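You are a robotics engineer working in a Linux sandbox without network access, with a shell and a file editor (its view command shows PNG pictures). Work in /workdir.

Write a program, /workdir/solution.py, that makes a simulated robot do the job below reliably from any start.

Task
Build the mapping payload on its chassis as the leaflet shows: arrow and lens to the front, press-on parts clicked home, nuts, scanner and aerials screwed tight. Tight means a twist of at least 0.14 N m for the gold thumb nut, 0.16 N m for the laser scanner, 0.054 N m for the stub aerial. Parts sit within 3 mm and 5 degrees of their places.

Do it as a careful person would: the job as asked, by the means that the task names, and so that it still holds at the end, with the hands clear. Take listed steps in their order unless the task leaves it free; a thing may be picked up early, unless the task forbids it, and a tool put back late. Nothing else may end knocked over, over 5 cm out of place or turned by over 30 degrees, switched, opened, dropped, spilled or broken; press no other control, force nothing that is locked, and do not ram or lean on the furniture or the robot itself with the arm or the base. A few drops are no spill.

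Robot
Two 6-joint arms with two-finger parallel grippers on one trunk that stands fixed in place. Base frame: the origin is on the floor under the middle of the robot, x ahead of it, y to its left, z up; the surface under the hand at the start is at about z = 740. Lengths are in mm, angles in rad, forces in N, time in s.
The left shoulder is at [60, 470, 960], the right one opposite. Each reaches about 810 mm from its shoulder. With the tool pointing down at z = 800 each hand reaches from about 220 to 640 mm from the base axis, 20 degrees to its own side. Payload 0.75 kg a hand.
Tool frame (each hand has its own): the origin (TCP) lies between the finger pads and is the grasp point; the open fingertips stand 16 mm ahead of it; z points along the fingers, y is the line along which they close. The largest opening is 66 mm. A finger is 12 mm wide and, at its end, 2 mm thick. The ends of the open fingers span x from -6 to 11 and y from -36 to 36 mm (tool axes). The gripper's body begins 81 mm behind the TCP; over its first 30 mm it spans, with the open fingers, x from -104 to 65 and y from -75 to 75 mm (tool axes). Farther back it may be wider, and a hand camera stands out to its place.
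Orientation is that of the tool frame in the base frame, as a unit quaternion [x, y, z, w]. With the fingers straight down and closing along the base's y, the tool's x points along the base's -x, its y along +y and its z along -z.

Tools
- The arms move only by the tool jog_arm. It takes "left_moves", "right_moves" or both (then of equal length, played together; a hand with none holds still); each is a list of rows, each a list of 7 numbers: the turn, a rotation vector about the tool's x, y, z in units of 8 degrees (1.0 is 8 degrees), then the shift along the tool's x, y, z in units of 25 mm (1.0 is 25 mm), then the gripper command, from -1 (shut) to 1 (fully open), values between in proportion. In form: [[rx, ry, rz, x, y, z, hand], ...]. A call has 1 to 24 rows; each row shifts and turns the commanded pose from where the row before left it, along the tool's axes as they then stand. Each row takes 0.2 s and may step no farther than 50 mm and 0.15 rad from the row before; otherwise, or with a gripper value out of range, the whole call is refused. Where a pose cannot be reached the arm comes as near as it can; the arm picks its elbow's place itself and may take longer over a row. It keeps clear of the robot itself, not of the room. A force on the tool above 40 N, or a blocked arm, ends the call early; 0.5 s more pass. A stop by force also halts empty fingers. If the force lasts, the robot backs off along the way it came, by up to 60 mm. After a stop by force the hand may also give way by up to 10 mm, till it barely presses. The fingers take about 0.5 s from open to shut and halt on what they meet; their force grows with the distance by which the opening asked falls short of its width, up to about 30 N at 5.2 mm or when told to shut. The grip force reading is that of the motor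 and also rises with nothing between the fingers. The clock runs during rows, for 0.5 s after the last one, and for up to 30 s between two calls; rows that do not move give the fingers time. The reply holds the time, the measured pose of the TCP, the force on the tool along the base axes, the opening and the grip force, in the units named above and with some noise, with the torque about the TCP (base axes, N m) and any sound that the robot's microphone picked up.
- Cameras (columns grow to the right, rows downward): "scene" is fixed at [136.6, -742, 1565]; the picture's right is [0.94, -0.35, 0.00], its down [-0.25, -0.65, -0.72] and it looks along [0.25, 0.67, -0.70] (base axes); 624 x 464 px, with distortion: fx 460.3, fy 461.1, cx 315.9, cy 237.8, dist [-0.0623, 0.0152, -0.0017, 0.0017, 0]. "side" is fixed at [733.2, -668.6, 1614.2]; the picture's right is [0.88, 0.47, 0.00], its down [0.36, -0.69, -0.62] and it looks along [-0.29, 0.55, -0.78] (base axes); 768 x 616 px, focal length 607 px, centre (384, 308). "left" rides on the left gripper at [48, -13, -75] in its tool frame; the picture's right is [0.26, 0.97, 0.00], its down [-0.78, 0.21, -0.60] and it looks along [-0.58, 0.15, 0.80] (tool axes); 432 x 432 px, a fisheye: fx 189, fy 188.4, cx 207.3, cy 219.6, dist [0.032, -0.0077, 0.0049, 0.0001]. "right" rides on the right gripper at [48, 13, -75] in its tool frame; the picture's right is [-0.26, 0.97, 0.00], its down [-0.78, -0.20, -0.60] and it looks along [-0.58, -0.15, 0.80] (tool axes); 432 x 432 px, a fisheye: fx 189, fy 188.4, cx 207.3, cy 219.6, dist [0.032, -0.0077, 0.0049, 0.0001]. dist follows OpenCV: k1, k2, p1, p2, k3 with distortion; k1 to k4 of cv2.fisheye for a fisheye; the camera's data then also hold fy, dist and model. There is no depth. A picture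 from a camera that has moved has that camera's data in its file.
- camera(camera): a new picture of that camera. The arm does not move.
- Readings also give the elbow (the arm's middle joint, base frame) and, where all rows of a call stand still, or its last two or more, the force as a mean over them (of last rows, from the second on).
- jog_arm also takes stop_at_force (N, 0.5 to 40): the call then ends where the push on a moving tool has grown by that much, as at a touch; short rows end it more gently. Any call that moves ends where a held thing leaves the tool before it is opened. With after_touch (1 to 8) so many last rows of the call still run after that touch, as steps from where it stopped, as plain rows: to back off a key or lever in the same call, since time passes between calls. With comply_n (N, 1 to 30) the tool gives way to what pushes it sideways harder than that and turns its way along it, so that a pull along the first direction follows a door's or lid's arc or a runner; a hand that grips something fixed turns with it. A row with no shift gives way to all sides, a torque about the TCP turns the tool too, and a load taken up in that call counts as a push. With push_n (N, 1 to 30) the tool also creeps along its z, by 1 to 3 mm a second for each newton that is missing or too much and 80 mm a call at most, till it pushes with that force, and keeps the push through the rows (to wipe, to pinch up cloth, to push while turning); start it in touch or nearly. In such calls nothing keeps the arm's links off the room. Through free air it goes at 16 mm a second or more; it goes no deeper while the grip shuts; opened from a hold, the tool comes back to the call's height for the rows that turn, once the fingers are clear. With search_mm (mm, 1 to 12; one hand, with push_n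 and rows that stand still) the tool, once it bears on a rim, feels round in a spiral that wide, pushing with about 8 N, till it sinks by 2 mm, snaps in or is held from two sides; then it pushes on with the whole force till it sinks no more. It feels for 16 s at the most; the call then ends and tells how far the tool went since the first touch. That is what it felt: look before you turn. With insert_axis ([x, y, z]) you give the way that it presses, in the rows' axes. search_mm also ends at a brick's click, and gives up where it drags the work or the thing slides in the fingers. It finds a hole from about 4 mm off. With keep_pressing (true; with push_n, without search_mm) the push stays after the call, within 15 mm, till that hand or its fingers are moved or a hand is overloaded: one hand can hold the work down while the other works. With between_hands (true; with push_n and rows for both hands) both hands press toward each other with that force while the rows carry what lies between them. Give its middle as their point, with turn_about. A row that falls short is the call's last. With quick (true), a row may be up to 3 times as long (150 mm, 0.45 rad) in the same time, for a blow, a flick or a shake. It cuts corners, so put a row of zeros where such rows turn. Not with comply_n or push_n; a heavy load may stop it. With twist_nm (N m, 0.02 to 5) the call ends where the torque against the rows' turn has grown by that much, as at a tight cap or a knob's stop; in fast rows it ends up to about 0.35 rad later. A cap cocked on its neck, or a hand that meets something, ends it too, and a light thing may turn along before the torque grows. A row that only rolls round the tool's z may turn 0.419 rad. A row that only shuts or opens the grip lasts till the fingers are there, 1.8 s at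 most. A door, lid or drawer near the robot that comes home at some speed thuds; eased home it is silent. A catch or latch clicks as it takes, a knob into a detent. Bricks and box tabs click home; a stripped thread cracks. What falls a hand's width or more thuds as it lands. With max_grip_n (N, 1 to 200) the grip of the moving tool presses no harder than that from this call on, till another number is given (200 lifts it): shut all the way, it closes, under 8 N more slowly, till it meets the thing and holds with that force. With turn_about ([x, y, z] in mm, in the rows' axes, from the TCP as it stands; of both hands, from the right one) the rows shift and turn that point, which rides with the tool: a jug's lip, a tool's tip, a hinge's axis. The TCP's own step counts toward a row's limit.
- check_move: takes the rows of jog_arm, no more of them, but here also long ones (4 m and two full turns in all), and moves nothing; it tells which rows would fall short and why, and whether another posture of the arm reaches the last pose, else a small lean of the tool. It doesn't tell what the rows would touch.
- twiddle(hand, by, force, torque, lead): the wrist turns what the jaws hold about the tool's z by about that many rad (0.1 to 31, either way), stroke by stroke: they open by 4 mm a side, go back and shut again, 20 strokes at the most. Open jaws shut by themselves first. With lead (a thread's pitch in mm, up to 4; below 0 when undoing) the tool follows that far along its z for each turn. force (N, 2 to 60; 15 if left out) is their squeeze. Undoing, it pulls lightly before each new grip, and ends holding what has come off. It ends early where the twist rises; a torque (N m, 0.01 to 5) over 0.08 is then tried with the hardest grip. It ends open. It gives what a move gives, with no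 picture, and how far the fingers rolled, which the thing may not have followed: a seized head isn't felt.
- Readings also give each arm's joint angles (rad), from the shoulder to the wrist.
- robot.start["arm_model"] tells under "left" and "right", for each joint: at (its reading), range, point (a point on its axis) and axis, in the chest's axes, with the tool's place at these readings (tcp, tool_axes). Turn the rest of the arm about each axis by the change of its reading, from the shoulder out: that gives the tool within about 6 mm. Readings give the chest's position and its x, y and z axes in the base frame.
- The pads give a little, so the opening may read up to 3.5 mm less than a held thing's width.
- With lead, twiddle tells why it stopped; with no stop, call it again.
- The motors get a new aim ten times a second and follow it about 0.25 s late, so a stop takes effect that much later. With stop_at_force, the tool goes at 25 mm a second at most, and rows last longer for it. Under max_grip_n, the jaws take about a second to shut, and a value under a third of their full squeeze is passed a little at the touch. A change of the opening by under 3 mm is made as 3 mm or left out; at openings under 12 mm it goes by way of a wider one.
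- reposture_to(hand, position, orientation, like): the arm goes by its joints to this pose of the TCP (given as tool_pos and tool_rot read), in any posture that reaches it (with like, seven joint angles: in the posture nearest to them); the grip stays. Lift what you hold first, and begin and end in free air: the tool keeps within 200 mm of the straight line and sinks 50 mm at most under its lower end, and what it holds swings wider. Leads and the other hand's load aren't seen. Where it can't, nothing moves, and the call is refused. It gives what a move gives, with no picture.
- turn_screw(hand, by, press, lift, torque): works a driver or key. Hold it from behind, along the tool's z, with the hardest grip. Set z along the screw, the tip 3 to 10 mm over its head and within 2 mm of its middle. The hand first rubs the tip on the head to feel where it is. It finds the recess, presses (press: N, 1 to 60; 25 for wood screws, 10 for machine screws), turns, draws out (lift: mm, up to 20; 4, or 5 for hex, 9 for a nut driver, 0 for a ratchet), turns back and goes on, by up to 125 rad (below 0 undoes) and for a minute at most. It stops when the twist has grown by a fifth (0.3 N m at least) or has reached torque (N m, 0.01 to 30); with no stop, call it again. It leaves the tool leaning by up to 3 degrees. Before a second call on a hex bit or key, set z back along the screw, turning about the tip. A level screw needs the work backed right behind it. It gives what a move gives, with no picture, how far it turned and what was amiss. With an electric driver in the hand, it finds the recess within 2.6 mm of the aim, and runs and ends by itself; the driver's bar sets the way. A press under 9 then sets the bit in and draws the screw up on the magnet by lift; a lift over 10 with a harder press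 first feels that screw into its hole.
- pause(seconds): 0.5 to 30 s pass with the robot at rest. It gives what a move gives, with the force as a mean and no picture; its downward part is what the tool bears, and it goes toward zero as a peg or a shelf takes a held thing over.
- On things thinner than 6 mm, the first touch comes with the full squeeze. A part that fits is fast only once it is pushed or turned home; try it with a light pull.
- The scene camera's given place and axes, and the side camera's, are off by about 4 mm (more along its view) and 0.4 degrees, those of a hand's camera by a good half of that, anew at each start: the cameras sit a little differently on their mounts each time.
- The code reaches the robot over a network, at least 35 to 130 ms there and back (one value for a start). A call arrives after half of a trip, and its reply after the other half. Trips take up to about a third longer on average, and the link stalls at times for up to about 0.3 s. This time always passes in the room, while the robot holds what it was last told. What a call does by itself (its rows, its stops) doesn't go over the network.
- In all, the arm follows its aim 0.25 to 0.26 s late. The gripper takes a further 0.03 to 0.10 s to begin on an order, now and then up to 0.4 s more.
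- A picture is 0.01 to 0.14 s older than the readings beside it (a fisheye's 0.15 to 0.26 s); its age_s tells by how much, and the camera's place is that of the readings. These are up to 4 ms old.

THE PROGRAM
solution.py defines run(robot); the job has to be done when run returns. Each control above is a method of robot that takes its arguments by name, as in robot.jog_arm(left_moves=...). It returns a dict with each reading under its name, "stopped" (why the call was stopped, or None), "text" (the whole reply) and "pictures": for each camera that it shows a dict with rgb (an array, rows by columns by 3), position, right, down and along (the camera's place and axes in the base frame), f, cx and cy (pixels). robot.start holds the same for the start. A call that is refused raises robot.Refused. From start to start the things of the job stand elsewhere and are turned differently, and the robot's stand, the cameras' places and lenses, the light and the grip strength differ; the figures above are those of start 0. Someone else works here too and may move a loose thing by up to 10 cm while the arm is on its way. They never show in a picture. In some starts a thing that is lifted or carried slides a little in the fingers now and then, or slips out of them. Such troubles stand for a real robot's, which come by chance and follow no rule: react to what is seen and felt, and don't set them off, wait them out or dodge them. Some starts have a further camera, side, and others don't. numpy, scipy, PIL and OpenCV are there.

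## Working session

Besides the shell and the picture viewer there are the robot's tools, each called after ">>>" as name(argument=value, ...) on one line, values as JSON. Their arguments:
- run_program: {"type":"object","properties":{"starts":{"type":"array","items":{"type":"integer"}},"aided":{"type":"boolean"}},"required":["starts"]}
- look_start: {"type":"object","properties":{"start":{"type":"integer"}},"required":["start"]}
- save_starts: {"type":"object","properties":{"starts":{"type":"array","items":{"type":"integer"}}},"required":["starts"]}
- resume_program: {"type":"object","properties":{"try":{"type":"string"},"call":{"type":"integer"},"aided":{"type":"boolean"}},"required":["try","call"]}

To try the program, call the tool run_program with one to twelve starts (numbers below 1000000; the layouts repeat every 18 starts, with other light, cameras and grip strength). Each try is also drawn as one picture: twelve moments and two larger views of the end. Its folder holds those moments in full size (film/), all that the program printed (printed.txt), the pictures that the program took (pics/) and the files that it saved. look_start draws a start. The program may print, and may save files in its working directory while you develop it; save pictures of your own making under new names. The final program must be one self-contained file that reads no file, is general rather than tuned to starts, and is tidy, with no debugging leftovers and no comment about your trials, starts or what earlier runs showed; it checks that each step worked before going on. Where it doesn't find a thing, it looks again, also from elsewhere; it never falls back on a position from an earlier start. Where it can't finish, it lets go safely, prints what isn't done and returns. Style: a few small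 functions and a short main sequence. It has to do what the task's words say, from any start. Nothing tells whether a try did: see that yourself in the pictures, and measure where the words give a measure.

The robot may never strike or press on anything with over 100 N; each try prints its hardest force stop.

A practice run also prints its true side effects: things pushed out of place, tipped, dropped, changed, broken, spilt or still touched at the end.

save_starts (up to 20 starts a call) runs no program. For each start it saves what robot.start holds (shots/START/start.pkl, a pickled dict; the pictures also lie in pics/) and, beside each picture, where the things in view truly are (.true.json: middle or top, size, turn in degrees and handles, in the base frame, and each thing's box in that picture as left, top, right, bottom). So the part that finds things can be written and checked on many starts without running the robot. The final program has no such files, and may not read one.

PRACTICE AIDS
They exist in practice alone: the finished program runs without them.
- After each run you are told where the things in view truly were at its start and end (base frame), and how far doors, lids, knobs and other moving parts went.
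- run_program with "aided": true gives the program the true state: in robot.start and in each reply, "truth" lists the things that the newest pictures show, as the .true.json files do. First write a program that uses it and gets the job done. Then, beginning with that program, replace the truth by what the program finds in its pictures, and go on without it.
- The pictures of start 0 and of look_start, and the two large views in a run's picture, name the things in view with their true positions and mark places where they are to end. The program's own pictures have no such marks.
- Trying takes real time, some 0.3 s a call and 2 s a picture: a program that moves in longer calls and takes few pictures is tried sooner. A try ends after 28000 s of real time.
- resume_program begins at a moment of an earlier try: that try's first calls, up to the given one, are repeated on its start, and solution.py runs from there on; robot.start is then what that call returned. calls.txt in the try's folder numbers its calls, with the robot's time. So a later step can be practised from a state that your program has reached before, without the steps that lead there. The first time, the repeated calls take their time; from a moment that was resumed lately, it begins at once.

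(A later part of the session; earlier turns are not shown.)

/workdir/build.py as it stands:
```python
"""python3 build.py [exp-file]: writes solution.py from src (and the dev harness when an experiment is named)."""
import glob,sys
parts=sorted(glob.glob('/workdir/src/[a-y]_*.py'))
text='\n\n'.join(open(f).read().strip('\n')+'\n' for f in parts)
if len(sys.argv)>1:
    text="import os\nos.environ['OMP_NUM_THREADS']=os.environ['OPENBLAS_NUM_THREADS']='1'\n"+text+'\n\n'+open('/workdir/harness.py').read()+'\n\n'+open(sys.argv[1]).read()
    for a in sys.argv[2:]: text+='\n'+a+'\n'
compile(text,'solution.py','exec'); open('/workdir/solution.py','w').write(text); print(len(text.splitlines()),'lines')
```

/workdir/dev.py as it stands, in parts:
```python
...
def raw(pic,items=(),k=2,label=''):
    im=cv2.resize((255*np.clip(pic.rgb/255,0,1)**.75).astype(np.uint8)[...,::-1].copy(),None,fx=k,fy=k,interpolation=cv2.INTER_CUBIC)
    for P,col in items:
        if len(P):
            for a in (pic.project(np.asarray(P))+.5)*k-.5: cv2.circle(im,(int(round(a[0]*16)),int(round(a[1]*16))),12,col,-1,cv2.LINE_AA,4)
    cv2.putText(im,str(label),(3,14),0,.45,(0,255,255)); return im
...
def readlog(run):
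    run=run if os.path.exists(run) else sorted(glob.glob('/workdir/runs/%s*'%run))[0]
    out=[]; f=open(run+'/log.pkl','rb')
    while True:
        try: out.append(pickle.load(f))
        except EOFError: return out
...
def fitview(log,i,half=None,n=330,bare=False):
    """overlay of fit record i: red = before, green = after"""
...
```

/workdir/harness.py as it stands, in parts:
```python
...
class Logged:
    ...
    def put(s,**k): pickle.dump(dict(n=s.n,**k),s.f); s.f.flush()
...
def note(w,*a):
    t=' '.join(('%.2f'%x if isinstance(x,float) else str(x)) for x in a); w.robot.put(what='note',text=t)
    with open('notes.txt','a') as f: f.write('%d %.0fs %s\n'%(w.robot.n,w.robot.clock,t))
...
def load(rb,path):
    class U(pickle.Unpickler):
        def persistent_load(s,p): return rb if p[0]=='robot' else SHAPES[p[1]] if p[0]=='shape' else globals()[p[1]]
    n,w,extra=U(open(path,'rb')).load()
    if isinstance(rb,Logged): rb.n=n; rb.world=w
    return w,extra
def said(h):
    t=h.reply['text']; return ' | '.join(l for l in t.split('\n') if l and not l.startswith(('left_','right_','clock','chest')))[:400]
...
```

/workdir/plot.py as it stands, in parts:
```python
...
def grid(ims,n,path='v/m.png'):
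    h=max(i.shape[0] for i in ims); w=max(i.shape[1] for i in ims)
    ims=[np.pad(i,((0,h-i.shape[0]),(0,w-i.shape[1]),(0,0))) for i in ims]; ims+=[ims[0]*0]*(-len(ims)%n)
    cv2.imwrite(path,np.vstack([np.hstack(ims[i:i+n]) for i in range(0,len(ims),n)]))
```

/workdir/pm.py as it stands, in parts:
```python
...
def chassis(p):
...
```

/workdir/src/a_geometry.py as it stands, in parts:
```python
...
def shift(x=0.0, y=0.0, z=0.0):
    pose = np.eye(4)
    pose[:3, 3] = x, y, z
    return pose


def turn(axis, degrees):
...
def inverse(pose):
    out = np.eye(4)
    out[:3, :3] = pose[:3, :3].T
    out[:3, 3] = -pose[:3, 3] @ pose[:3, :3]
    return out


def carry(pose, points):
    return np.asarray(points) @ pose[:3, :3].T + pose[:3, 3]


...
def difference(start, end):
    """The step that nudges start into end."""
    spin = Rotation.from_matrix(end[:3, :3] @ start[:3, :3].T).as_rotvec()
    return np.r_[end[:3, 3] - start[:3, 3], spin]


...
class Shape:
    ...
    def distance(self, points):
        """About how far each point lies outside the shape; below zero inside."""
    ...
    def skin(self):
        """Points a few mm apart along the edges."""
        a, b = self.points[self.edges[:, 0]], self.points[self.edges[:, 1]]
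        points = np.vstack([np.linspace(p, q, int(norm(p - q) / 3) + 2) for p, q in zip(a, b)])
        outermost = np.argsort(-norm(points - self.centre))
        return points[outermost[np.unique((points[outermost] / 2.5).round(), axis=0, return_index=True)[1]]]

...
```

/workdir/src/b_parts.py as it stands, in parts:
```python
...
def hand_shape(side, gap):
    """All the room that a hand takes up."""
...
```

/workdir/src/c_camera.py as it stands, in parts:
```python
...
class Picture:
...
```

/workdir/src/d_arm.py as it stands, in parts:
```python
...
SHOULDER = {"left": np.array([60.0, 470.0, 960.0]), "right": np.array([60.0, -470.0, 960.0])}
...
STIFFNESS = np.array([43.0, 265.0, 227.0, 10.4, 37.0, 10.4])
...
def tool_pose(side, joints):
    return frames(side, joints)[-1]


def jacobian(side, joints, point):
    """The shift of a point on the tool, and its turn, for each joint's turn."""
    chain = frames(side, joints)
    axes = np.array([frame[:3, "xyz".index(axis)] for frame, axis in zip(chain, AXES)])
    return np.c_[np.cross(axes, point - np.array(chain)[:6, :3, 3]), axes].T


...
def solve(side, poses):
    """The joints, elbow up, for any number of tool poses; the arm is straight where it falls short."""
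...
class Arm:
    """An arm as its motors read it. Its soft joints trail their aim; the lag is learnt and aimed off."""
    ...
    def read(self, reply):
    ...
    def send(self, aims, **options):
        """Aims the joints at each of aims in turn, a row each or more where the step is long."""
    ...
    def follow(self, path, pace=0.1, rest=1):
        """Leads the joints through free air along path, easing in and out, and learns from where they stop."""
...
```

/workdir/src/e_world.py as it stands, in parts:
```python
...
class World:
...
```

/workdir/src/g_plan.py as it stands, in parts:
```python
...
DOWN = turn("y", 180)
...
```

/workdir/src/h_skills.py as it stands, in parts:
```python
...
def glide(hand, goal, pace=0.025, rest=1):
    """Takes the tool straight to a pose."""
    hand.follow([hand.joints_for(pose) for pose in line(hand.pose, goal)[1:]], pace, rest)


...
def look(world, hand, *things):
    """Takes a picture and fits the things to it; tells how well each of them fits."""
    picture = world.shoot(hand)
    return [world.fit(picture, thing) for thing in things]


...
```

View /workdir/v/m.png

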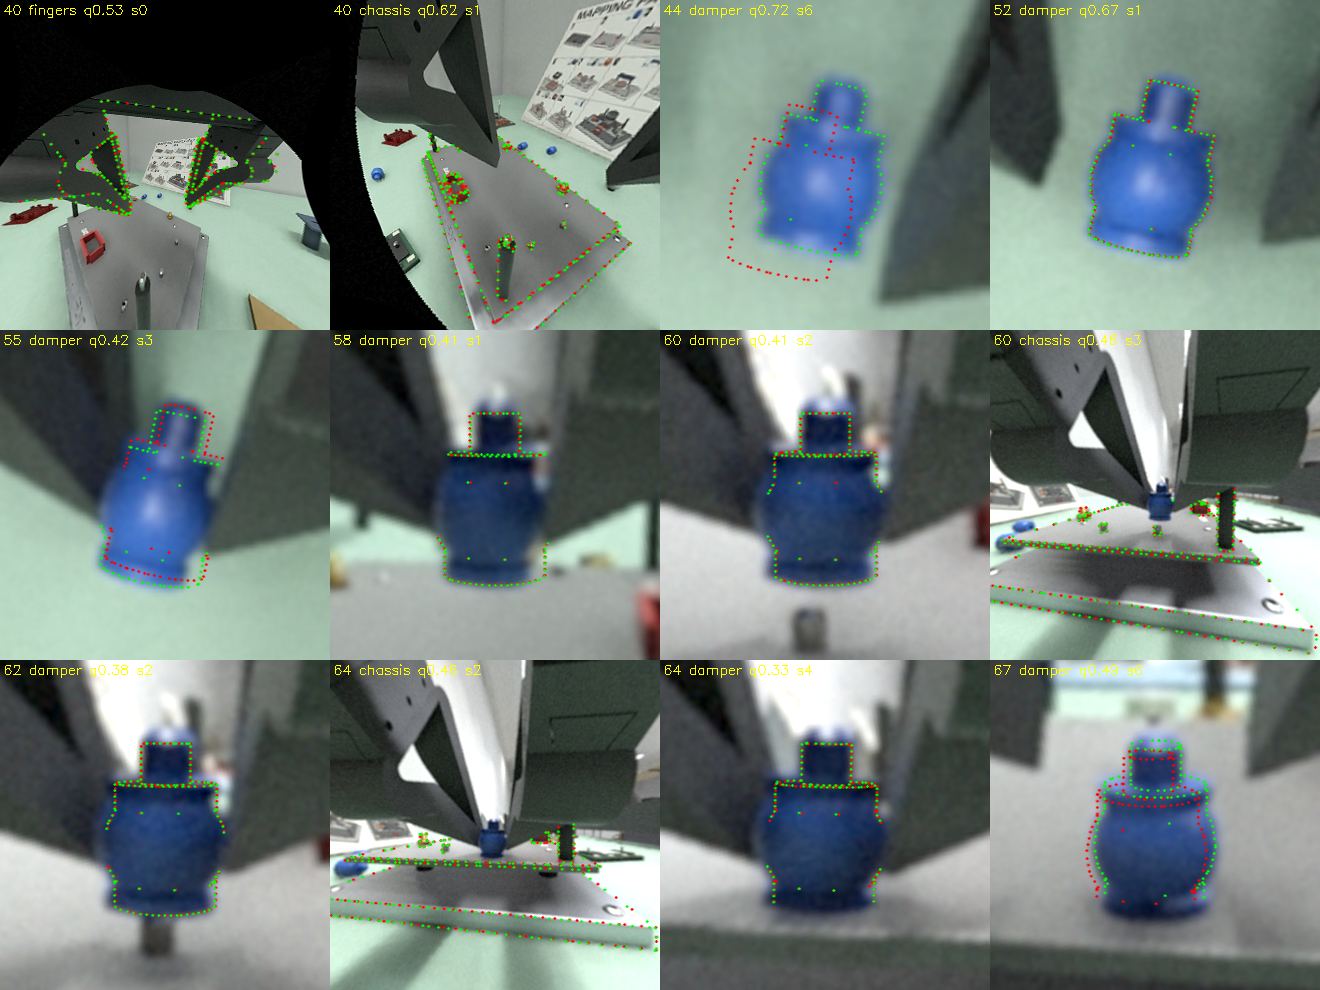

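```bash
cd /workdir; python3 - <<'EOF'
s=open('src/d_arm.py').read()
s+='''
    def anchor(self):
        """Tells the arm its aim outright, which the rows only ever change by steps."""
        pose, sign = tool_pose(self.side, self.aim), 1 if self.side == "right" else -1
        self.read(self.robot.reposture_to(hand=self.side, position=pose[:3, 3].tolist(), orientation=Rotation.from_matrix(pose[:3, :3]).as_quat().tolist(),
                                          like=np.insert(self.aim * [sign, 1, 1, sign, 1, sign], 2, 0).tolist()))
'''
open('src/d_arm.py','w').write(s)
EOF
cat > e2.py <<'EOF'
def experiment(rb):
    w,ex=load(rb,'/workdir/runs/010_start6/ck_over.pkl'); var=ex['var']; h=w.hands[0]; x=h.load
    goal=lambda z,dx=0,dy=0: shift(dx,dy,z)@w.chassis.pose@var@inverse(x.place)
    at=lambda: difference(w.chassis.pose@var,x.pose)*[1,1,1,57,57,57]
    def push(F): return jacobian(h.side,h.true_joints,x.pose[:3,3])[:3].T@np.array(F)*1e-3/STIFFNESS
    glide(h,goal(20)); q=h.joints.copy(); h.anchor(); note(w,'anchor',(h.joints-q)*1e3,said(h))
    glide(h,goal(12,0,-20)); glide(h,goal(4,0,-20)); glide(h,goal(0,0,-20)); base=h.aim.copy(); note(w,'base',at(),h.force)
    for F in (2,4,8,12,16,20):
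        h.send([base+push([0,0,-F])]*3); note(w,'F',F,at(),h.force,h.torque)
    rng=np.random.default_rng(0)
    for i in range(24):
        h.send([base+push([0,0,-14])+rng.normal(size=6)*[.015,.012,.012,.02,.015,.02]]*3); rb.put(what='K',aim=h.aim.copy(),q=h.joints.copy(),F=h.force,T=h.torque)
    note(w,'after',at()); h.send([base]*2); glide(h,goal(12,0,-20)); glide(h,goal(12)); look(w,h,x,w.chassis); note(w,'inhand',x.place[:3,3])
    for i in range(24):
        d=rng.uniform(-1.6,1.6,2)
        glide(h,goal(11,*d)); glide(h,goal(7,*d)); a=at(); glide(h,goal(1.5,*d),rest=3); note(w,'try',d,a[:3],'->',at()[:3],h.force,said(h)[70:])
        if i%4==0: look(w,h,x)
EOF
python3 build.py e2.py
```

```text
1290 lines
```

>>> resume_program(try="runs/010_start6", call=62)

```text
start 6: the program ran to its end; ended at 285 s after 117 calls; force stops 0; side effects: mp damper is still touched; picture: runs/011_start6/film.png
truly, at the start (base frame, mm): sensor deck middle [616.0, 322.0, 771.0], turned 89.0 degrees; red heat sink middle [341.0, 262.0, 749.0], turned 42.0 degrees; orange motion sensor middle [434.0, 271.0, 750.0], turned 25.0 degrees; blue bridge middle [615.0, -339.0, 767.0], turned 81.0 degrees; blue damper middle [307.0, 114.0, 748.0], turned 92.0 degrees; blue damper middle [428.0, 405.0, 748.0], turned 98.0 degrees; blue damper middle [565.0, 84.0, 748.0], turned 10.0 degrees; blue damper middle [609.0, 41.0, 748.0], turned -172.0 degrees; computer board middle [308.0, -38.0, 748.0], turned 19.0 degrees; small fan middle [228.0, 120.0, 746.0], turned -96.0 degrees; white camera middle [513.0, -322.0, 751.0], turned -97.0 degrees; gold thumb nut middle [421.0, -224.0, 746.0], turned 168.0 degrees; gold thumb nut middle [324.0, -261.0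, 746.0], turned -121.0 degrees; laser scanner middle [317.0, -329.0, 766.0], turned -58.0 degrees; red data drive middle [238.0, -430.0, 746.0], turned -52.0 degrees; stub aerial middle [472.0, -301.0, 787.0], turned -90.0 degrees
truly, at the end (base frame, mm): sensor deck middle [616.0, 322.0, 771.0], turned 89.0 degrees; red heat sink middle [341.0, 262.0, 749.0], turned 42.0 degrees; orange motion sensor middle [434.0, 271.0, 750.0], turned 25.0 degrees; blue bridge middle [615.0, -339.0, 767.0], turned 81.0 degrees; blue damper middle [433.0, 105.0, 779.0], turned 46.0 degrees; blue damper middle [428.0, 405.0, 748.0], turned 98.0 degrees; blue damper middle [565.0, 84.0, 748.0], turned 10.0 degrees; blue damper middle [609.0, 41.0, 748.0], turned -172.0 degrees; computer board middle [308.0, -38.0, 748.0], turned 19.0 degrees; small fan middle [228.0, 120.0, 746.0], turned -96.0 degrees; white camera middle [513.0, -322.0, 751.0], turned -97.0 degrees; gold thumb nut middle [421.0, -224.0, 746.0], turned 168.0 degrees; gold thumb nut middle [324.0, -261.0, 746.0], turned -121.0 degrees; laser scanner middle [317.0, -329.0, 766.0], turned -58.0 degrees; red data drive middle [238.0, -430.0, 746.0], turned -52.0 degrees; stub aerial middle [472.0, -301.0, 787.0], turned -90.0 degrees
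```

```bash
cd /workdir; cat runs/011_start6/notes.txt | cut -c1-170; cat runs/011_start6/printed.txt; cat > t5.py <<'EOF'
from dev import *
log=readlog('011'); R=[r for r in log if r['what']=='K']
A=[];b=[]
for r in R:
    T=tool_pose('left',r['q']); J=jacobian('left',r['q'],T[:3,3]); J[:3]*=1e-3
    P=np.linalg.pinv(J[:3].T); A.append(np.c_[-P*(r['aim']-r['q']),np.eye(3)]); b.append(r['F'])
A=np.vstack(A); b=np.concatenate(b); k,res,*_=np.linalg.lstsq(A,b,rcond=None); print(k,np.std(A@k-b))
A=[];b=[]
for r in R:
    T=tool_pose('left',r['q']); J=jacobian('left',r['q'],T[:3,3]); J[:3]*=1e-3
    A.append(r['aim']-r['q']); b.append(np.r_[r['F'],r['T']])
A=np.c_[A,np.ones(len(A))]; b=np.array(b); M=np.linalg.lstsq(A,b,rcond=None)[0]; print(M.T); print(np.std(A@M-b,0)); print(J.T@M.T[:,:6]); print(np.std(A,0)*1e3)
EOF
python3 t5.py
```

```text
64 138s anchor [-0.36 -1.5  10.54  9.16 -8.9   2.  ] 
67 142s base [ -0.71 -21.12   1.35  -0.1    0.05  -0.4 ] [-8.2  7.   9.2]
68 143s F 2 [ -0.42 -21.38   1.36  -0.17  -0.14  -0.47] [-3.36  2.49  8.63] [-0.11  0.05 -0.02]
69 144s F 4 [ -0.59 -21.19   1.12   0.1   -0.52  -1.  ] [-1.59  1.28 11.99] [-0.25  0.11 -0.02]
70 145s F 8 [ -1.01 -20.49   0.84   0.93  -1.55  -1.83] [ 1.47 -2.1  16.38] [-0.37  0.23 -0.04]
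71 146s F 12 [ -1.1  -16.9   -1.55   1.87  -2.18  -2.62] [ 2.06 -3.5  19.43] [-0.34  0.2  -0.06]
72 148s F 16 [ -1.32 -16.66  -2.29   2.75  -2.8   -3.18] [ 3.8  -7.42 24.57] [-0.68  0.41  0.03]
73 149s F 20 [ -1.41 -16.54  -2.17   3.22  -3.17  -3.48] [ 6.91 -9.93 29.35] [-0.81  0.56  0.09]
97 178s after [ -2.65 -15.81  -2.14   2.68  -3.22  -3.89]
101 182s inhand [13.04  0.55 17.28]
104 187s try [ 1.03 -0.27] [0.69 0.02 5.93] -> [ 1.21 -0.35  3.55] [-8.06  5.64  7.44] 
108 191s try [ 1.06 -1.57] [ 0.24 -0.21  4.25] -> [ 2.32 -2.77  3.65] [-5.64  4.77  6.5 ] 
111 195s try [-0.43 -1.35] [-1.22 -0.54  5.73] -> [-0.08 -1.25  3.5 ] [-8.24  5.46  8.41] 
114 199s try [ 0.49 -0.72] [-0.05  0.48  4.12] -> [ 1.32 -0.55  3.77] [-7.98  6.2   8.42] 
117 204s try [0.65 1.42] [-0.21  1.98  5.04] -> [0.71 1.3  3.78] [-8.25  5.32  7.07] 
121 208s try [-1.19  1.17] [-2.7   2.03  4.63] -> [-1.66  1.81  3.32] [-11.69   9.33   9.28] 
124 212s try [-1.41 -0.38] [-2.95  0.02  3.89] -> [ 0.08 -1.54  3.62] [-8.5   5.14  8.15] 
127 216s try [-0.22 -0.04] [-0.69  0.23  4.81] -> [ 0.57 -0.41  3.59] [-8.16  5.    7.13] 
130 221s try [1.52 0.88] [0.78 0.56 7.44] -> [1.63 0.2  3.46] [-8.65  5.98  8.53] 
134 225s try [-0.61 -0.74] [-1.77 -0.74  3.78] -> [-0.78 -1.6   3.89] [-8.7   4.83  7.26] 
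137 229s try [1.16 1.22] [1.13 1.81 5.65] -> [1.4  1.41 3.67] [-7.57  5.69  7.94] 
140 234s try [ 0.03 -0.5 ] [-2.14  1.09  3.8 ] -> [ 0.13 -0.98  3.78] [-7.71  5.75  8.11] 
143 238s try [ 1.58 -0.59] [ 2.26 -0.23  4.62] -> [ 2.48 -0.98  3.49] [-6.43  4.72  6.77] 
147 242s try [-1.02  1.22] [-2.41  2.13  5.28] -> [-0.21  0.67  3.67] [-7.74  5.78  8.25] 
150 247s try [1.   0.54] [0.53 1.44 4.04] -> [0.66 0.79 3.55] [-7.74  6.13  8.09] 
153 251s try [1.47 1.36] [0.91 1.7  5.76] -> [2.11 0.89 3.6 ] [-8.76  5.74  8.89] 
156 255s try [0.79 1.15] [0.43 1.33 4.64] -> [1.23 1.21 3.44] [-7.59  5.    7.57] 
160 259s try [-0.81 -1.15] [-2.27 -0.63  4.49] -> [-0.25 -2.01  3.7 ] [-8.39  5.65  8.42] 
163 264s try [0.54 0.69] [0.12 1.44 6.66] -> [0.85 0.5  3.72] [-8.09  6.35  8.66] 
166 268s try [-1.07 -0.33] [-2.98 -0.03  3.85] -> [-0.79 -1.68  3.74] [-8.87  5.25  8.41] 
169 272s try [1.31 0.2 ] [1.19 0.5  4.96] -> [ 1.98 -0.22  3.77] [-8.59  5.33  7.71] 
173 276s try [ 0.25 -0.98] [-1.61 -0.85  4.56] -> [ 0.16 -1.73  3.55] [-8.87  5.19  9.24] 
176 281s try [0.08 0.07] [-0.62  0.08  5.31] -> [-0.02 -0.58  3.75] [-8.45  5.76  9.04] 
179 285s try [-1.32  1.54] [-4.09  3.13  2.74] -> [-2.41  2.66  0.21] [-7.51  5.07  4.69] 
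[155.9   75.83 273.65  51.01 204.27  -0.    -0.53   3.44  18.39] 1.8756874717341847
[[-139.67  -45.73  737.33  -18.97  155.73  -36.5    -4.15]
 [-294.39   29.01 -510.56  -95.82 -183.03   63.23    4.91]
 [-113.34  210.8  -177.92   42.78 -314.65   15.24   12.25]
 [   2.13    0.46   -8.91   -8.39    6.34  -11.67    0.36]
 [  -7.62   -1.49    4.47   -0.28  -16.51    9.21   -0.07]
 [   6.3    -2.34  -18.69   12.66   12.36    2.13    0.14]]
[0.98 1.38 1.32 0.08 0.06 0.07]
[[-150.17  -10.16   92.59  -27.92    9.83    9.76]
 [  43.18  -96.85  -83.76  -33.52  103.99    6.12]
 [   6.75  -34.47 -285.08  -29.24  -15.32   21.36]
 [  -4.73   -9.1   -72.9   -23.92   -1.22   -4.24]
 [  21.36   25.67  -88.77    9.84  -64.28   14.05]
 [   1.5     2.61    9.49   -7.31    3.94   -7.38]]
[16.94  9.85  7.65 14.11  7.47  5.21  0.  ]
```

```bash
cd /workdir; cat > t6.py <<'EOF'
from dev import *
log=readlog('011')
ix=[i for i,r in enumerate(log) if r['what']=='fit' and r['kind']=='damper']
ims=[fitview(log,i,bare=True) for i in ix[:6]]
r=log[ix[2]]; c=[x for x in log[:ix[2]] if x['what']=='camera'][-1]
ims+=[cv2.resize(raw(Picture(c['reply']['pictures']['left'])),(330,330))]
grid(ims,4)
w,ex=load(None,'/workdir/runs/010_start6/ck_over.pkl'); h=w.hands[0]; x=h.load; var=ex['var']
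for d in [(0,0,0),(0,-20,2.7),(0,0,5)]:
    T=shift(*d)@w.chassis.pose@var@inverse(x.place); P=carry(T,hand_shape('left',12).skin); D=w.chassis.shape.distance(carry(inverse(w.chassis.pose),P)); i=D.argmin(); print(d,D[i],hand_shape('left',12).skin[i],P[:,2].min()-740)
EOF
python3 t6.py; ls runs/011_start6/ runs/011_start6/film
```

```text
(0, 0, 0) 2.738237775714147 [10.08  5.94 13.15] 29.73018462167306
(0, -20, 2.7) 6.097861055597207 [  5.68 -28.4  -38.2 ] 32.43018462167311
(0, 0, 5) 3.6903148973303814 [ 9.5   5.66 16.  ] 34.73018462167306
runs/011_start6/:
calls.txt
film
film.png
log.pkl
notes.txt
pics
printed.txt
solution.py

runs/011_start6/film:
00_0s.png
01_18s.png
02_45s.png
03_65s.png
04_91s.png
05_111s.png
06_132s.png
07_156s.png
08_184s.png
09_216s.png
10_253s.png
11_285s.png
```

View /workdir/v/m.png

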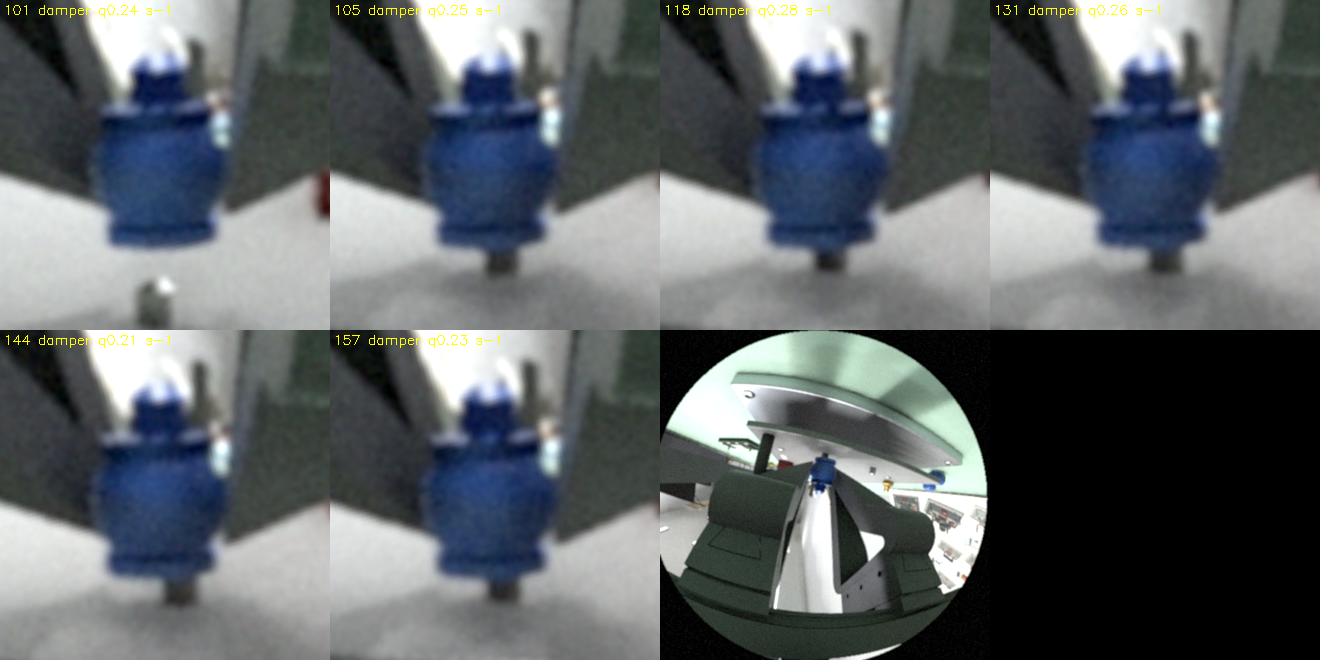

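View /workdir/runs/011_start6/film.png

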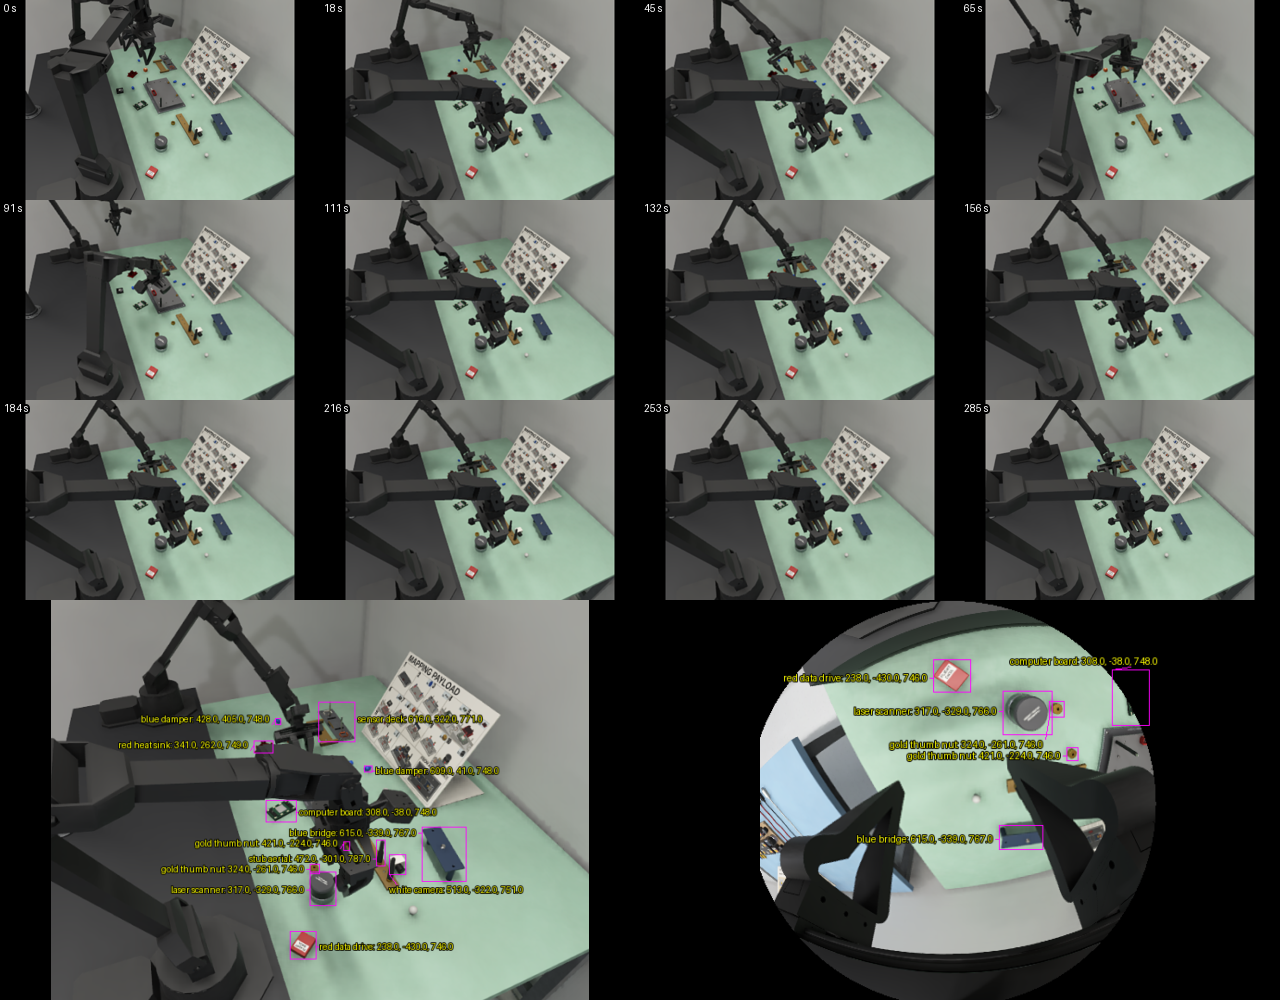

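```bash
cd /workdir; cat > t5.py <<'EOF'
from dev import *
from scipy.optimize import least_squares
log=readlog('011'); D=[]
class R: pass
for r in log:
    if r['what']=='jog_arm' and r['n']>65:
        a=Arm.__new__(Arm); a.side='left'; a.read(r['reply']); D.append((r['aims']['left'],a.joints,a.force,a.torque,r['n']))
E=np.array([d[0]-d[1] for d in D]); W=np.array([np.r_[d[2],d[3]] for d in D]); Js=[]
for d in D:
    J=jacobian('left',d[1],tool_pose('left',d[1])[:3,3]); J[:3]*=1e-3; Js.append(J)
Js=np.array(Js); print(len(D),E.std(0)*1e3)
A=np.c_[E,np.ones(len(E))]; M=np.linalg.lstsq(A,W,rcond=None)[0]; print('free',np.std(A@M-W,0)); print(Js[10].T@M.T[:,:6])
sg=np.array([1,1,1,.06,.06,.06])
def G(J,wt,lam):
    S=np.diag([1,1,1,wt,wt,wt]); Jw=S@J; return S@np.linalg.solve(Jw@Jw.T+lam**2*np.eye(6),Jw)
def res(p,mode):
    K,b=p[:6],p[6:12]; out=[]
    for e,w,J in zip(E,W,Js):
        tau=-K*e
        if mode==0: m=np.linalg.solve(J.T,tau)
        if mode==1: m=G(J,np.exp(p[12]),np.exp(p[13]))@tau
        if mode==2: m=np.r_[np.linalg.pinv(J[:3].T)@tau,np.linalg.pinv(J[3:].T)@tau*p[12]]
        out.append((m+b-w)/sg)
    return np.concatenate(out)
for mode in (0,1,2):
    s=least_squares(res,np.r_[STIFFNESS,np.zeros(6),-1,-3],args=(mode,)); print(mode,s.x,s.fun.reshape(-1,6).std(0))
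print(np.c_[[d[4] for d in D],E*1e3,W][:12])
EOF
python3 t5.py; grep -n "" runs/011_start6/calls.txt | sed -n '70,73p' | cut -c1-300
```

```text
107 [ 8.28 31.56 12.06 18.91  9.57  6.61]
free [1.34 1.25 1.52 0.1  0.07 0.09]
[[-145.56  -19.66   87.1    -9.07    3.39  -17.46]
 [  37.94 -109.56  -86.12  -51.4   106.77  -26.81]
 [  -4.41  -17.34 -216.68  -62.36  -17.98   28.6 ]
 [  -6.8    -5.05  -58.36  -29.16   -2.63   -2.65]
 [  20.57   37.06  -73.35    3.    -60.41   29.8 ]
 [   2.24    1.16    2.44   -4.94    3.42   -6.94]]
0 [33.77 28.9  15.15  4.32 36.54  2.   -1.12  0.7   8.02  0.06  0.02  0.04 -1.   -3.  ] [5.55 4.77 9.54 3.32 3.08 3.7 ]
1 [198.16 197.87 351.06 120.36 397.54 109.98   0.41   0.22   7.     0.    -0.02  -0.04  -2.92  -1.64] [2.54 1.97 2.23 1.97 1.36 1.75]
2 [166.56 139.05 176.19 267.24 290.72 994.43  -0.2    0.76   7.11  -0.01   0.03  -0.02   0.03  -3.  ] [2.83 2.29 3.14 2.18 2.39 2.01]
[[ 66.    -5.83  -0.61 -12.49  -5.8    7.72   2.52  -6.5    6.9    6.6    0.18  -0.09   0.09]
 [ 67.    -0.64   1.33  -7.15 -12.72   2.24   9.61  -8.2    7.     9.2    0.12  -0.07  -0.02]
 [ 68.    -0.45   4.64  -4.19   7.3   -4.43   4.52  -3.36   2.49   8.63  -0.11   0.05  -0.02]
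 [ 69.    -0.43   8.58   1.5   13.22 -11.02   4.41  -1.59   1.28  11.99  -0.25   0.11  -0.02]
 [ 70.     2.15  21.62   6.55  29.25 -14.2    0.14   1.47  -2.1   16.38  -0.37   0.23  -0.04]
 [ 71.    -1.55  30.87  11.07  38.49 -21.19  -0.36   2.06  -3.5   19.43  -0.34   0.2   -0.06]
 [ 72.     2.07  41.71  18.8   51.98 -21.88   6.11   3.8   -7.42  24.57  -0.68   0.41   0.03]
 [ 73.     4.14  52.68  24.59  74.68 -26.22   9.5    6.91  -9.93  29.35  -0.81   0.56   0.09]
 [ 74.     6.42  39.55  24.12  27.32 -13.91  15.26   6.91  -7.64  21.82  -0.25   0.23  -0.11]
 [ 75.    21.12  48.78   6.47  14.8  -22.25   5.84  -8.95   1.8   28.78   0.11   0.17   0.01]
 [ 76.   -30.19  36.56   3.24  15.57 -15.37   8.85  -1.96  14.52  28.06  -0.08   0.46  -0.23]
 [ 77.    10.28  52.25  16.95  52.39 -18.24  15.17  -1.74  -3.81  28.78  -0.49   0.27   0.26]]
70:70 145.2 s jog_arm
71:71 146.4 s jog_arm
72:72 147.6 s jog_arm
73:73 148.8 s jog_arm
```

```bash
cd /workdir; cat > e2.py <<'EOF'
def experiment(rb):
    w,ex=load(rb,'/workdir/runs/010_start6/ck_over.pkl'); var=ex['var']; h=w.hands[0]; x=h.load
    goal=lambda z,dx=0,dy=0: shift(dx,dy,z)@w.chassis.pose@var@inverse(x.place)
    at=lambda: difference(w.chassis.pose@var,x.pose)*[1,1,1,57,57,57]
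    rng=np.random.default_rng(0)
    glide(h,goal(14)); glide(h,goal(10))
    for i in range(30):
        d=rng.uniform(-1.6,1.6,2)
        glide(h,goal(13,*d)); glide(h,goal(9,*d)); a=at(); glide(h,goal(3.5,*d),rest=3); note(w,'try',d,a[:3],'->',at()[:3],h.force,said(h)[70:])
        if i%3==0: look(w,h,x)
EOF
python3 build.py e2.py
```

```text
1283 lines
```

>>> resume_program(try="runs/010_start6", call=62)

```text
start 6: the program ran to its end; ended at 266 s after 102 calls; force stops 0; side effects: mp damper is still touched; picture: runs/012_start6/film.png
truly, at the start (base frame, mm): sensor deck middle [616.0, 322.0, 771.0], turned 89.0 degrees; red heat sink middle [341.0, 262.0, 749.0], turned 42.0 degrees; orange motion sensor middle [434.0, 271.0, 750.0], turned 25.0 degrees; blue bridge middle [615.0, -339.0, 767.0], turned 81.0 degrees; blue damper middle [307.0, 114.0, 748.0], turned 92.0 degrees; blue damper middle [428.0, 405.0, 748.0], turned 98.0 degrees; blue damper middle [565.0, 84.0, 748.0], turned 10.0 degrees; blue damper middle [609.0, 41.0, 748.0], turned -172.0 degrees; computer board middle [308.0, -38.0, 748.0], turned 19.0 degrees; small fan middle [228.0, 120.0, 746.0], turned -96.0 degrees; white camera middle [513.0, -322.0, 751.0], turned -97.0 degrees; gold thumb nut middle [421.0, -224.0, 746.0], turned 168.0 degrees; gold thumb nut middle [324.0, -261.0, 746.0], turned -121.0 degrees; laser scanner middle [317.0, -329.0, 766.0], turned -58.0 degrees; red data drive middle [238.0, -430.0, 746.0], turned -52.0 degrees; stub aerial middle [472.0, -301.0, 787.0], turned -90.0 degrees
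truly, at the end (base frame, mm): sensor deck middle [616.0, 322.0, 771.0], turned 89.0 degrees; red heat sink middle [341.0, 262.0, 749.0], turned 42.0 degrees; blue bridge middle [615.0, -339.0, 767.0], turned 81.0 degrees; blue damper middle [435.0, 98.0, 783.0], turned 46.0 degrees; blue damper middle [428.0, 405.0, 748.0], turned 98.0 degrees; blue damper middle [565.0, 84.0, 748.0], turned 10.0 degrees; blue damper middle [609.0, 41.0, 748.0], turned -172.0 degrees; computer board middle [308.0, -38.0, 748.0], turned 19.0 degrees; small fan middle [228.0, 120.0, 746.0], turned -96.0 degrees; white camera middle [513.0, -322.0, 751.0], turned -97.0 degrees; gold thumb nut middle [421.0, -224.0, 746.0], turned 168.0 degrees; gold thumb nut middle [324.0, -261.0, 746.0], turned -121.0 degrees; laser scanner middle [317.0, -329.0, 766.0], turned -58.0 degrees; red data drive middle [238.0, -430.0, 746.0], turned -52.0 degrees; stub aerial middle [472.0, -301.0, 787.0], turned -90.0 degrees; marker ball middle [481.0, -443.0, 751.0], turned -142.0 degrees
```

```bash
cd /workdir; cat runs/012_start6/notes.txt | cut -c1-170; cat runs/012_start6/printed.txt; python3 - <<'EOF'
from dev import *
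log=readlog('012')
for r in [r for r in log if r['what']=='jog_arm'][3:9]:
    print(r['reply']['left_force'],r['reply'].get('left_mean force'),r['reply']['left_ft_torque'])
print(r['reply']['text'])
EOF
```

```text
67 142s try [ 0.44 -0.74] [1.04 0.11 8.61] -> [ 0.59 -0.59  5.58] [-5.9   4.8   6.15] 
71 146s try [-1.47 -1.55] [-1.76 -0.98  7.74] -> [-0.75 -1.6   5.57] [-8.44  6.01  8.29] 
74 150s try [1.   1.32] [1.   2.02 6.61] -> [1.55 1.17 5.6 ] [-6.46  4.55  6.49] 
77 155s try [0.34 0.73] [-0.39  0.62  7.47] -> [0.02 0.07 5.46] [-8.19  5.72  8.15] 
81 159s try [0.14 1.39] [-1.27  1.21  7.28] -> [-0.2   0.52  5.38] [-9.21  5.14  7.62] 
84 163s try [ 1.01 -1.59] [ 0.43 -1.4   7.69] -> [ 0.94 -2.07  5.42] [-8.41  5.57  8.46] 
87 167s try [ 1.14 -1.49] [ 0.16 -0.76  6.6 ] -> [ 1.59 -1.86  5.66] [-8.89  6.51  9.11] 
91 172s try [ 0.73 -1.04] [-0.   -0.74  6.45] -> [ 0.74 -1.66  5.58] [-7.89  5.25  7.7 ] 
94 176s try [1.16 0.13] [-0.35  1.01  6.92] -> [ 1.49 -0.28  5.49] [-6.84  4.53  7.11] 
97 180s try [-0.64 -0.25] [-1.17  1.01  5.8 ] -> [ 0.2  -0.18  5.47] [-8.31  6.3   8.27] 
101 185s try [-1.51 -1.2 ] [-2.51 -0.91  7.16] -> [-2.36 -1.17  5.42] [-8.64  5.52  8.37] 
104 189s try [0.55 0.47] [-0.34  1.04  6.24] -> [ 0.72 -0.37  5.53] [-8.11  5.15  7.92] 
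107 193s try [ 0.37 -0.37] [-0.7   0.05  6.85] -> [-0.19 -1.12  5.78] [-8.54  5.51  8.07] 
111 198s try [1.59 1.54] [-0.53  3.16  5.7 ] -> [2.93 0.13 5.61] [-7.96  5.69  8.2 ] 
114 202s try [0.59 0.48] [0.33 1.27 6.73] -> [1.45 0.14 5.57] [-8.12  5.17  7.72] 
117 206s try [ 0.6  -0.36] [-1.07  0.93  6.32] -> [ 0.69 -0.71  5.61] [-8.41  5.94  8.28] 
121 210s try [-1.17  0.71] [-2.2   1.22  8.06] -> [ 0.3  -0.15  5.9 ] [-8.26  5.52  7.31] 
124 215s try [ 0.08 -0.61] [0.14 0.36 7.  ] -> [ 1.16 -0.83  5.78] [-8.34  5.88  8.39] 
127 219s try [-0.05  1.25] [-1.41  2.1   6.01] -> [-0.15  0.88  5.64] [-9.14  5.81  9.35] 
131 223s try [ 1.39 -0.46] [0.17 0.   5.76] -> [ 1.66 -1.04  5.63] [-5.78  4.16  6.04] 
134 228s try [ 0.23 -0.57] [-0.5  -0.19  6.44] -> [ 0.44 -1.02  5.51] [-7.47  5.71  7.01] 
137 232s try [ 0.3  -0.52] [-0.89  0.31  7.28] -> [-0.06 -0.85  5.96] [-8.56  5.36  7.96] 
141 236s try [-0.35  1.25] [-0.25  1.47  7.17] -> [-0.6   1.57  5.66] [-8.54  4.95  8.01] 
144 241s try [-0.87  0.39] [-1.68  0.96  5.72] -> [-0.2  -0.16  5.66] [-8.3   6.07  7.96] 
147 245s try [-1.33  1.06] [-3.35  1.77  6.41] -> [-0.65 -0.19  5.78] [-8.57  4.88  7.59] 
151 249s try [ 0.92 -0.83] [ 0.91 -0.24  6.24] -> [ 1.39 -0.8   5.73] [-7.64  5.44  7.66] 
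154 253s try [ 1.2  -1.41] [ 0.56 -0.18  7.19] -> [ 1.33 -0.88  5.67] [-8.32  6.18  8.06] 
157 258s try [-0.52 -1.12] [ 0.16 -0.99  7.  ] -> [ 0.38 -1.25  5.83] [ 1.61 -0.3   5.2 ] 
161 262s try [-0.16  0.95] [-0.88  0.73  7.  ] -> [-0.1   0.34  5.88] [-6.71  4.85  6.61] 
164 266s try [-0.86 -1.43] [-1.83 -0.73  6.45] -> [-0.97 -2.03  5.63] [-6.56  5.3   6.65] 
[-5.5, 4.5, 4.2] None [-0.1, 0.09, -0.15]
[-7.2, 5.0, 5.5] [-5.9, 4.8, 6.15] [0.14, -0.04, 0.04]
[7.1, -4.7, -6.3] None [-0.08, 0.03, -0.01]
[-7.3, 4.6, 4.3] None [-0.13, 0.12, -0.05]
[-7.9, 5.4, 7.2] [-8.44, 6.01, 8.29] [0.11, -0.02, 0.0]
[5.8, -4.9, -5.8] None [0.13, -0.15, 0.12]
clock: 147.5
left_tool_pos: [409.1, 96.5, 780.0]
left_tool_rot: [0.68, 0.586, -0.317, 0.305]
left_force: [5.8, -4.9, -5.8]
left_ft_torque: [0.13, -0.15, 0.12]
left_finger_gap: 14.3
left_finger_force: 33.5
left_joint angles: [0.536, 0.731, 0.0, 1.773, 1.442, 0.803, -2.354]
left_elbow: [270.1, 345.1, 1144.1]
right_tool_pos: [303.3, -444.0, 968.2]
right_tool_rot: [0.038, 0.999, 0.031, 0.019]
right_force: [1.7, 0.2, -0.4]
right_ft_torque: [-0.01, -0.02, 0.01]
right_finger_gap: 66.0
right_finger_force: 0.0
right_joint angles: [0.059, -0.356, 0.0, 2.246, 0.061, 1.21, 0.113]
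right_elbow: [10.8, -472.9, 1262.0]
left joints allow a turn about the tool's z of: [0.698, -5.411]
chest position: [0.0, -0.2, 960.1]
chest axes: [[1.0, 0.0, 0.0], [0.0, 1.0, 0.0], [0.0, 0.0, 1.0]]
```

```bash
cd /workdir; cat > e3.py <<'EOF'
def experiment(rb):
    w=World(rb); rb.world=w; rng=np.random.default_rng(0)
    for h in w.hands:
        sg=np.sign(SHOULDER[h.side][1])
        for T in (shift(400,330*sg,900)@DOWN, shift(450,200*sg,880)@turn('z',-35*sg)@turn('y',-35)@DOWN@turn('z',60)):
            q=solve(h.side,T); h.follow([q]); h.anchor()
            for i in range(36):
                q1=q+rng.uniform(-1,1,6)*[.03,.06,.04,.06,.05,.06]
                h.send(list(np.linspace(h.aim,q1,4)[1:])+[q1]*2); h.send([q1]*4); rb.put(what='K',side=h.side,aim=h.aim.copy(),q=h.joints.copy(),F=h.force,T=h.torque)
        h.follow([solve(h.side,shift(300,450*sg,960)@DOWN)])
EOF
python3 build.py e3.py
```

```text
1283 lines
```

>>> run_program(starts=[6,17])

```text
start 6: the program ran to its end; ended at 462 s after 298 calls; force stops 0; side effects: none; picture: runs/013_start6/film.png
truly, at the start (base frame, mm): sensor deck middle [616.0, 322.0, 771.0], turned 89.0 degrees; red heat sink middle [341.0, 262.0, 749.0], turned 42.0 degrees; orange motion sensor middle [434.0, 271.0, 750.0], turned 25.0 degrees; blue bridge middle [615.0, -339.0, 767.0], turned 81.0 degrees; blue damper middle [307.0, 114.0, 748.0], turned 92.0 degrees; blue damper middle [428.0, 405.0, 748.0], turned 98.0 degrees; blue damper middle [565.0, 84.0, 748.0], turned 10.0 degrees; blue damper middle [609.0, 41.0, 748.0], turned -172.0 degrees; computer board middle [308.0, -38.0, 748.0], turned 19.0 degrees; small fan middle [228.0, 120.0, 746.0], turned -96.0 degrees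; white camera middle [513.0, -322.0, 751.0], turned -97.0 degrees; gold thumb nut middle [421.0, -224.0, 746.0], turned 168.0 degrees; gold thumb nut middle [324.0, -261.0, 746.0], turned -121.0 degrees; laser scanner middle [317.0, -329.0, 766.0], turned -58.0 degrees; red data drive middle [238.0, -430.0, 746.0], turned -52.0 degrees; stub aerial middle [472.0, -301.0, 787.0], turned -90.0 degrees
truly, at the end (base frame, mm): sensor deck middle [616.0, 322.0, 771.0], turned 89.0 degrees; red heat sink middle [341.0, 262.0, 749.0], turned 42.0 degrees; orange motion sensor middle [434.0, 271.0, 750.0], turned 25.0 degrees; blue bridge middle [615.0, -339.0, 767.0], turned 81.0 degrees; blue damper middle [307.0, 114.0, 748.0], turned 92.0 degrees; blue damper middle [428.0, 405.0, 748.0], turned 98.0 degrees; blue damper middle [565.0, 84.0, 748.0], turned 10.0 degrees; blue damper middle [609.0, 41.0, 748.0], turned -172.0 degrees; computer board middle [308.0, -38.0, 748.0], turned 19.0 degrees; small fan middle [228.0, 120.0, 746.0], turned -96.0 degrees; white camera middle [513.0, -322.0, 751.0], turned -97.0 degrees; gold thumb nut middle [421.0, -224.0, 746.0], turned 168.0 degrees; gold thumb nut middle [324.0, -261.0, 746.0], turned -121.0 degrees; laser scanner middle [317.0, -329.0, 766.0], turned -58.0 degrees; red data drive middle [238.0, -430.0, 746.0], turned -52.0 degrees; stub aerial middle [472.0, -301.0, 787.0], turned -90.0 degrees

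start 17: the program ran to its end; ended at 450 s after 298 calls; force stops 0; side effects: none; picture: runs/013_start17/film.png
truly, at the start (base frame, mm): sensor deck middle [659.0, 197.0, 783.0], turned 93.0 degrees; red heat sink middle [455.0, 186.0, 749.0], turned 11.0 degrees; orange motion sensor middle [552.0, 118.0, 750.0], turned 12.0 degrees; blue bridge middle [632.0, -198.0, 767.0], turned -175.0 degrees; blue damper middle [550.0, 316.0, 748.0], turned -168.0 degrees; blue damper middle [349.0, 130.0, 748.0], turned -61.0 degrees; blue damper middle [387.0, 256.0, 748.0], turned 95.0 degrees; blue damper middle [424.0, 47.0, 748.0], turned 16.0 degrees; computer board middle [550.0, 189.0, 748.0], turned -61.0 degrees; small fan middle [519.0, 368.0, 746.0], turned 110.0 degrees; white camera middle [432.0, -508.0, 751.0], turned -140.0 degrees; gold thumb nut middle [395.0, -285.0, 746.0], turned -109.0 degrees; gold thumb nut middle [503.0, -292.0, 746.0], turned 99.0 degrees; laser scanner middle [413.0, -378.0, 766.0], turned -93.0 degrees; red data drive middle [669.0, -417.0, 746.0], turned -164.0 degrees; stub aerial middle [572.0, -351.0, 787.0], turned -90.0 degrees
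truly, at the end (base frame, mm): sensor deck middle [659.0, 197.0, 783.0], turned 93.0 degrees; red heat sink middle [455.0, 186.0, 749.0], turned 11.0 degrees; orange motion sensor middle [552.0, 118.0, 750.0], turned 12.0 degrees; blue bridge middle [632.0, -198.0, 767.0], turned -175.0 degrees; blue damper middle [550.0, 316.0, 748.0], turned -168.0 degrees; blue damper middle [349.0, 130.0, 748.0], turned -61.0 degrees; blue damper middle [387.0, 256.0, 748.0], turned 95.0 degrees; blue damper middle [424.0, 47.0, 748.0], turned 16.0 degrees; computer board middle [550.0, 189.0, 748.0], turned -61.0 degrees; small fan middle [519.0, 368.0, 746.0], turned 110.0 degrees; white camera middle [432.0, -508.0, 751.0], turned -140.0 degrees; gold thumb nut middle [395.0, -285.0, 746.0], turned -109.0 degrees; gold thumb nut middle [503.0, -292.0, 746.0], turned 99.0 degrees; laser scanner middle [413.0, -378.0, 766.0], turned -93.0 degrees; red data drive middle [669.0, -417.0, 746.0], turned -164.0 degrees; stub aerial middle [572.0, -351.0, 787.0], turned -90.0 degrees
```

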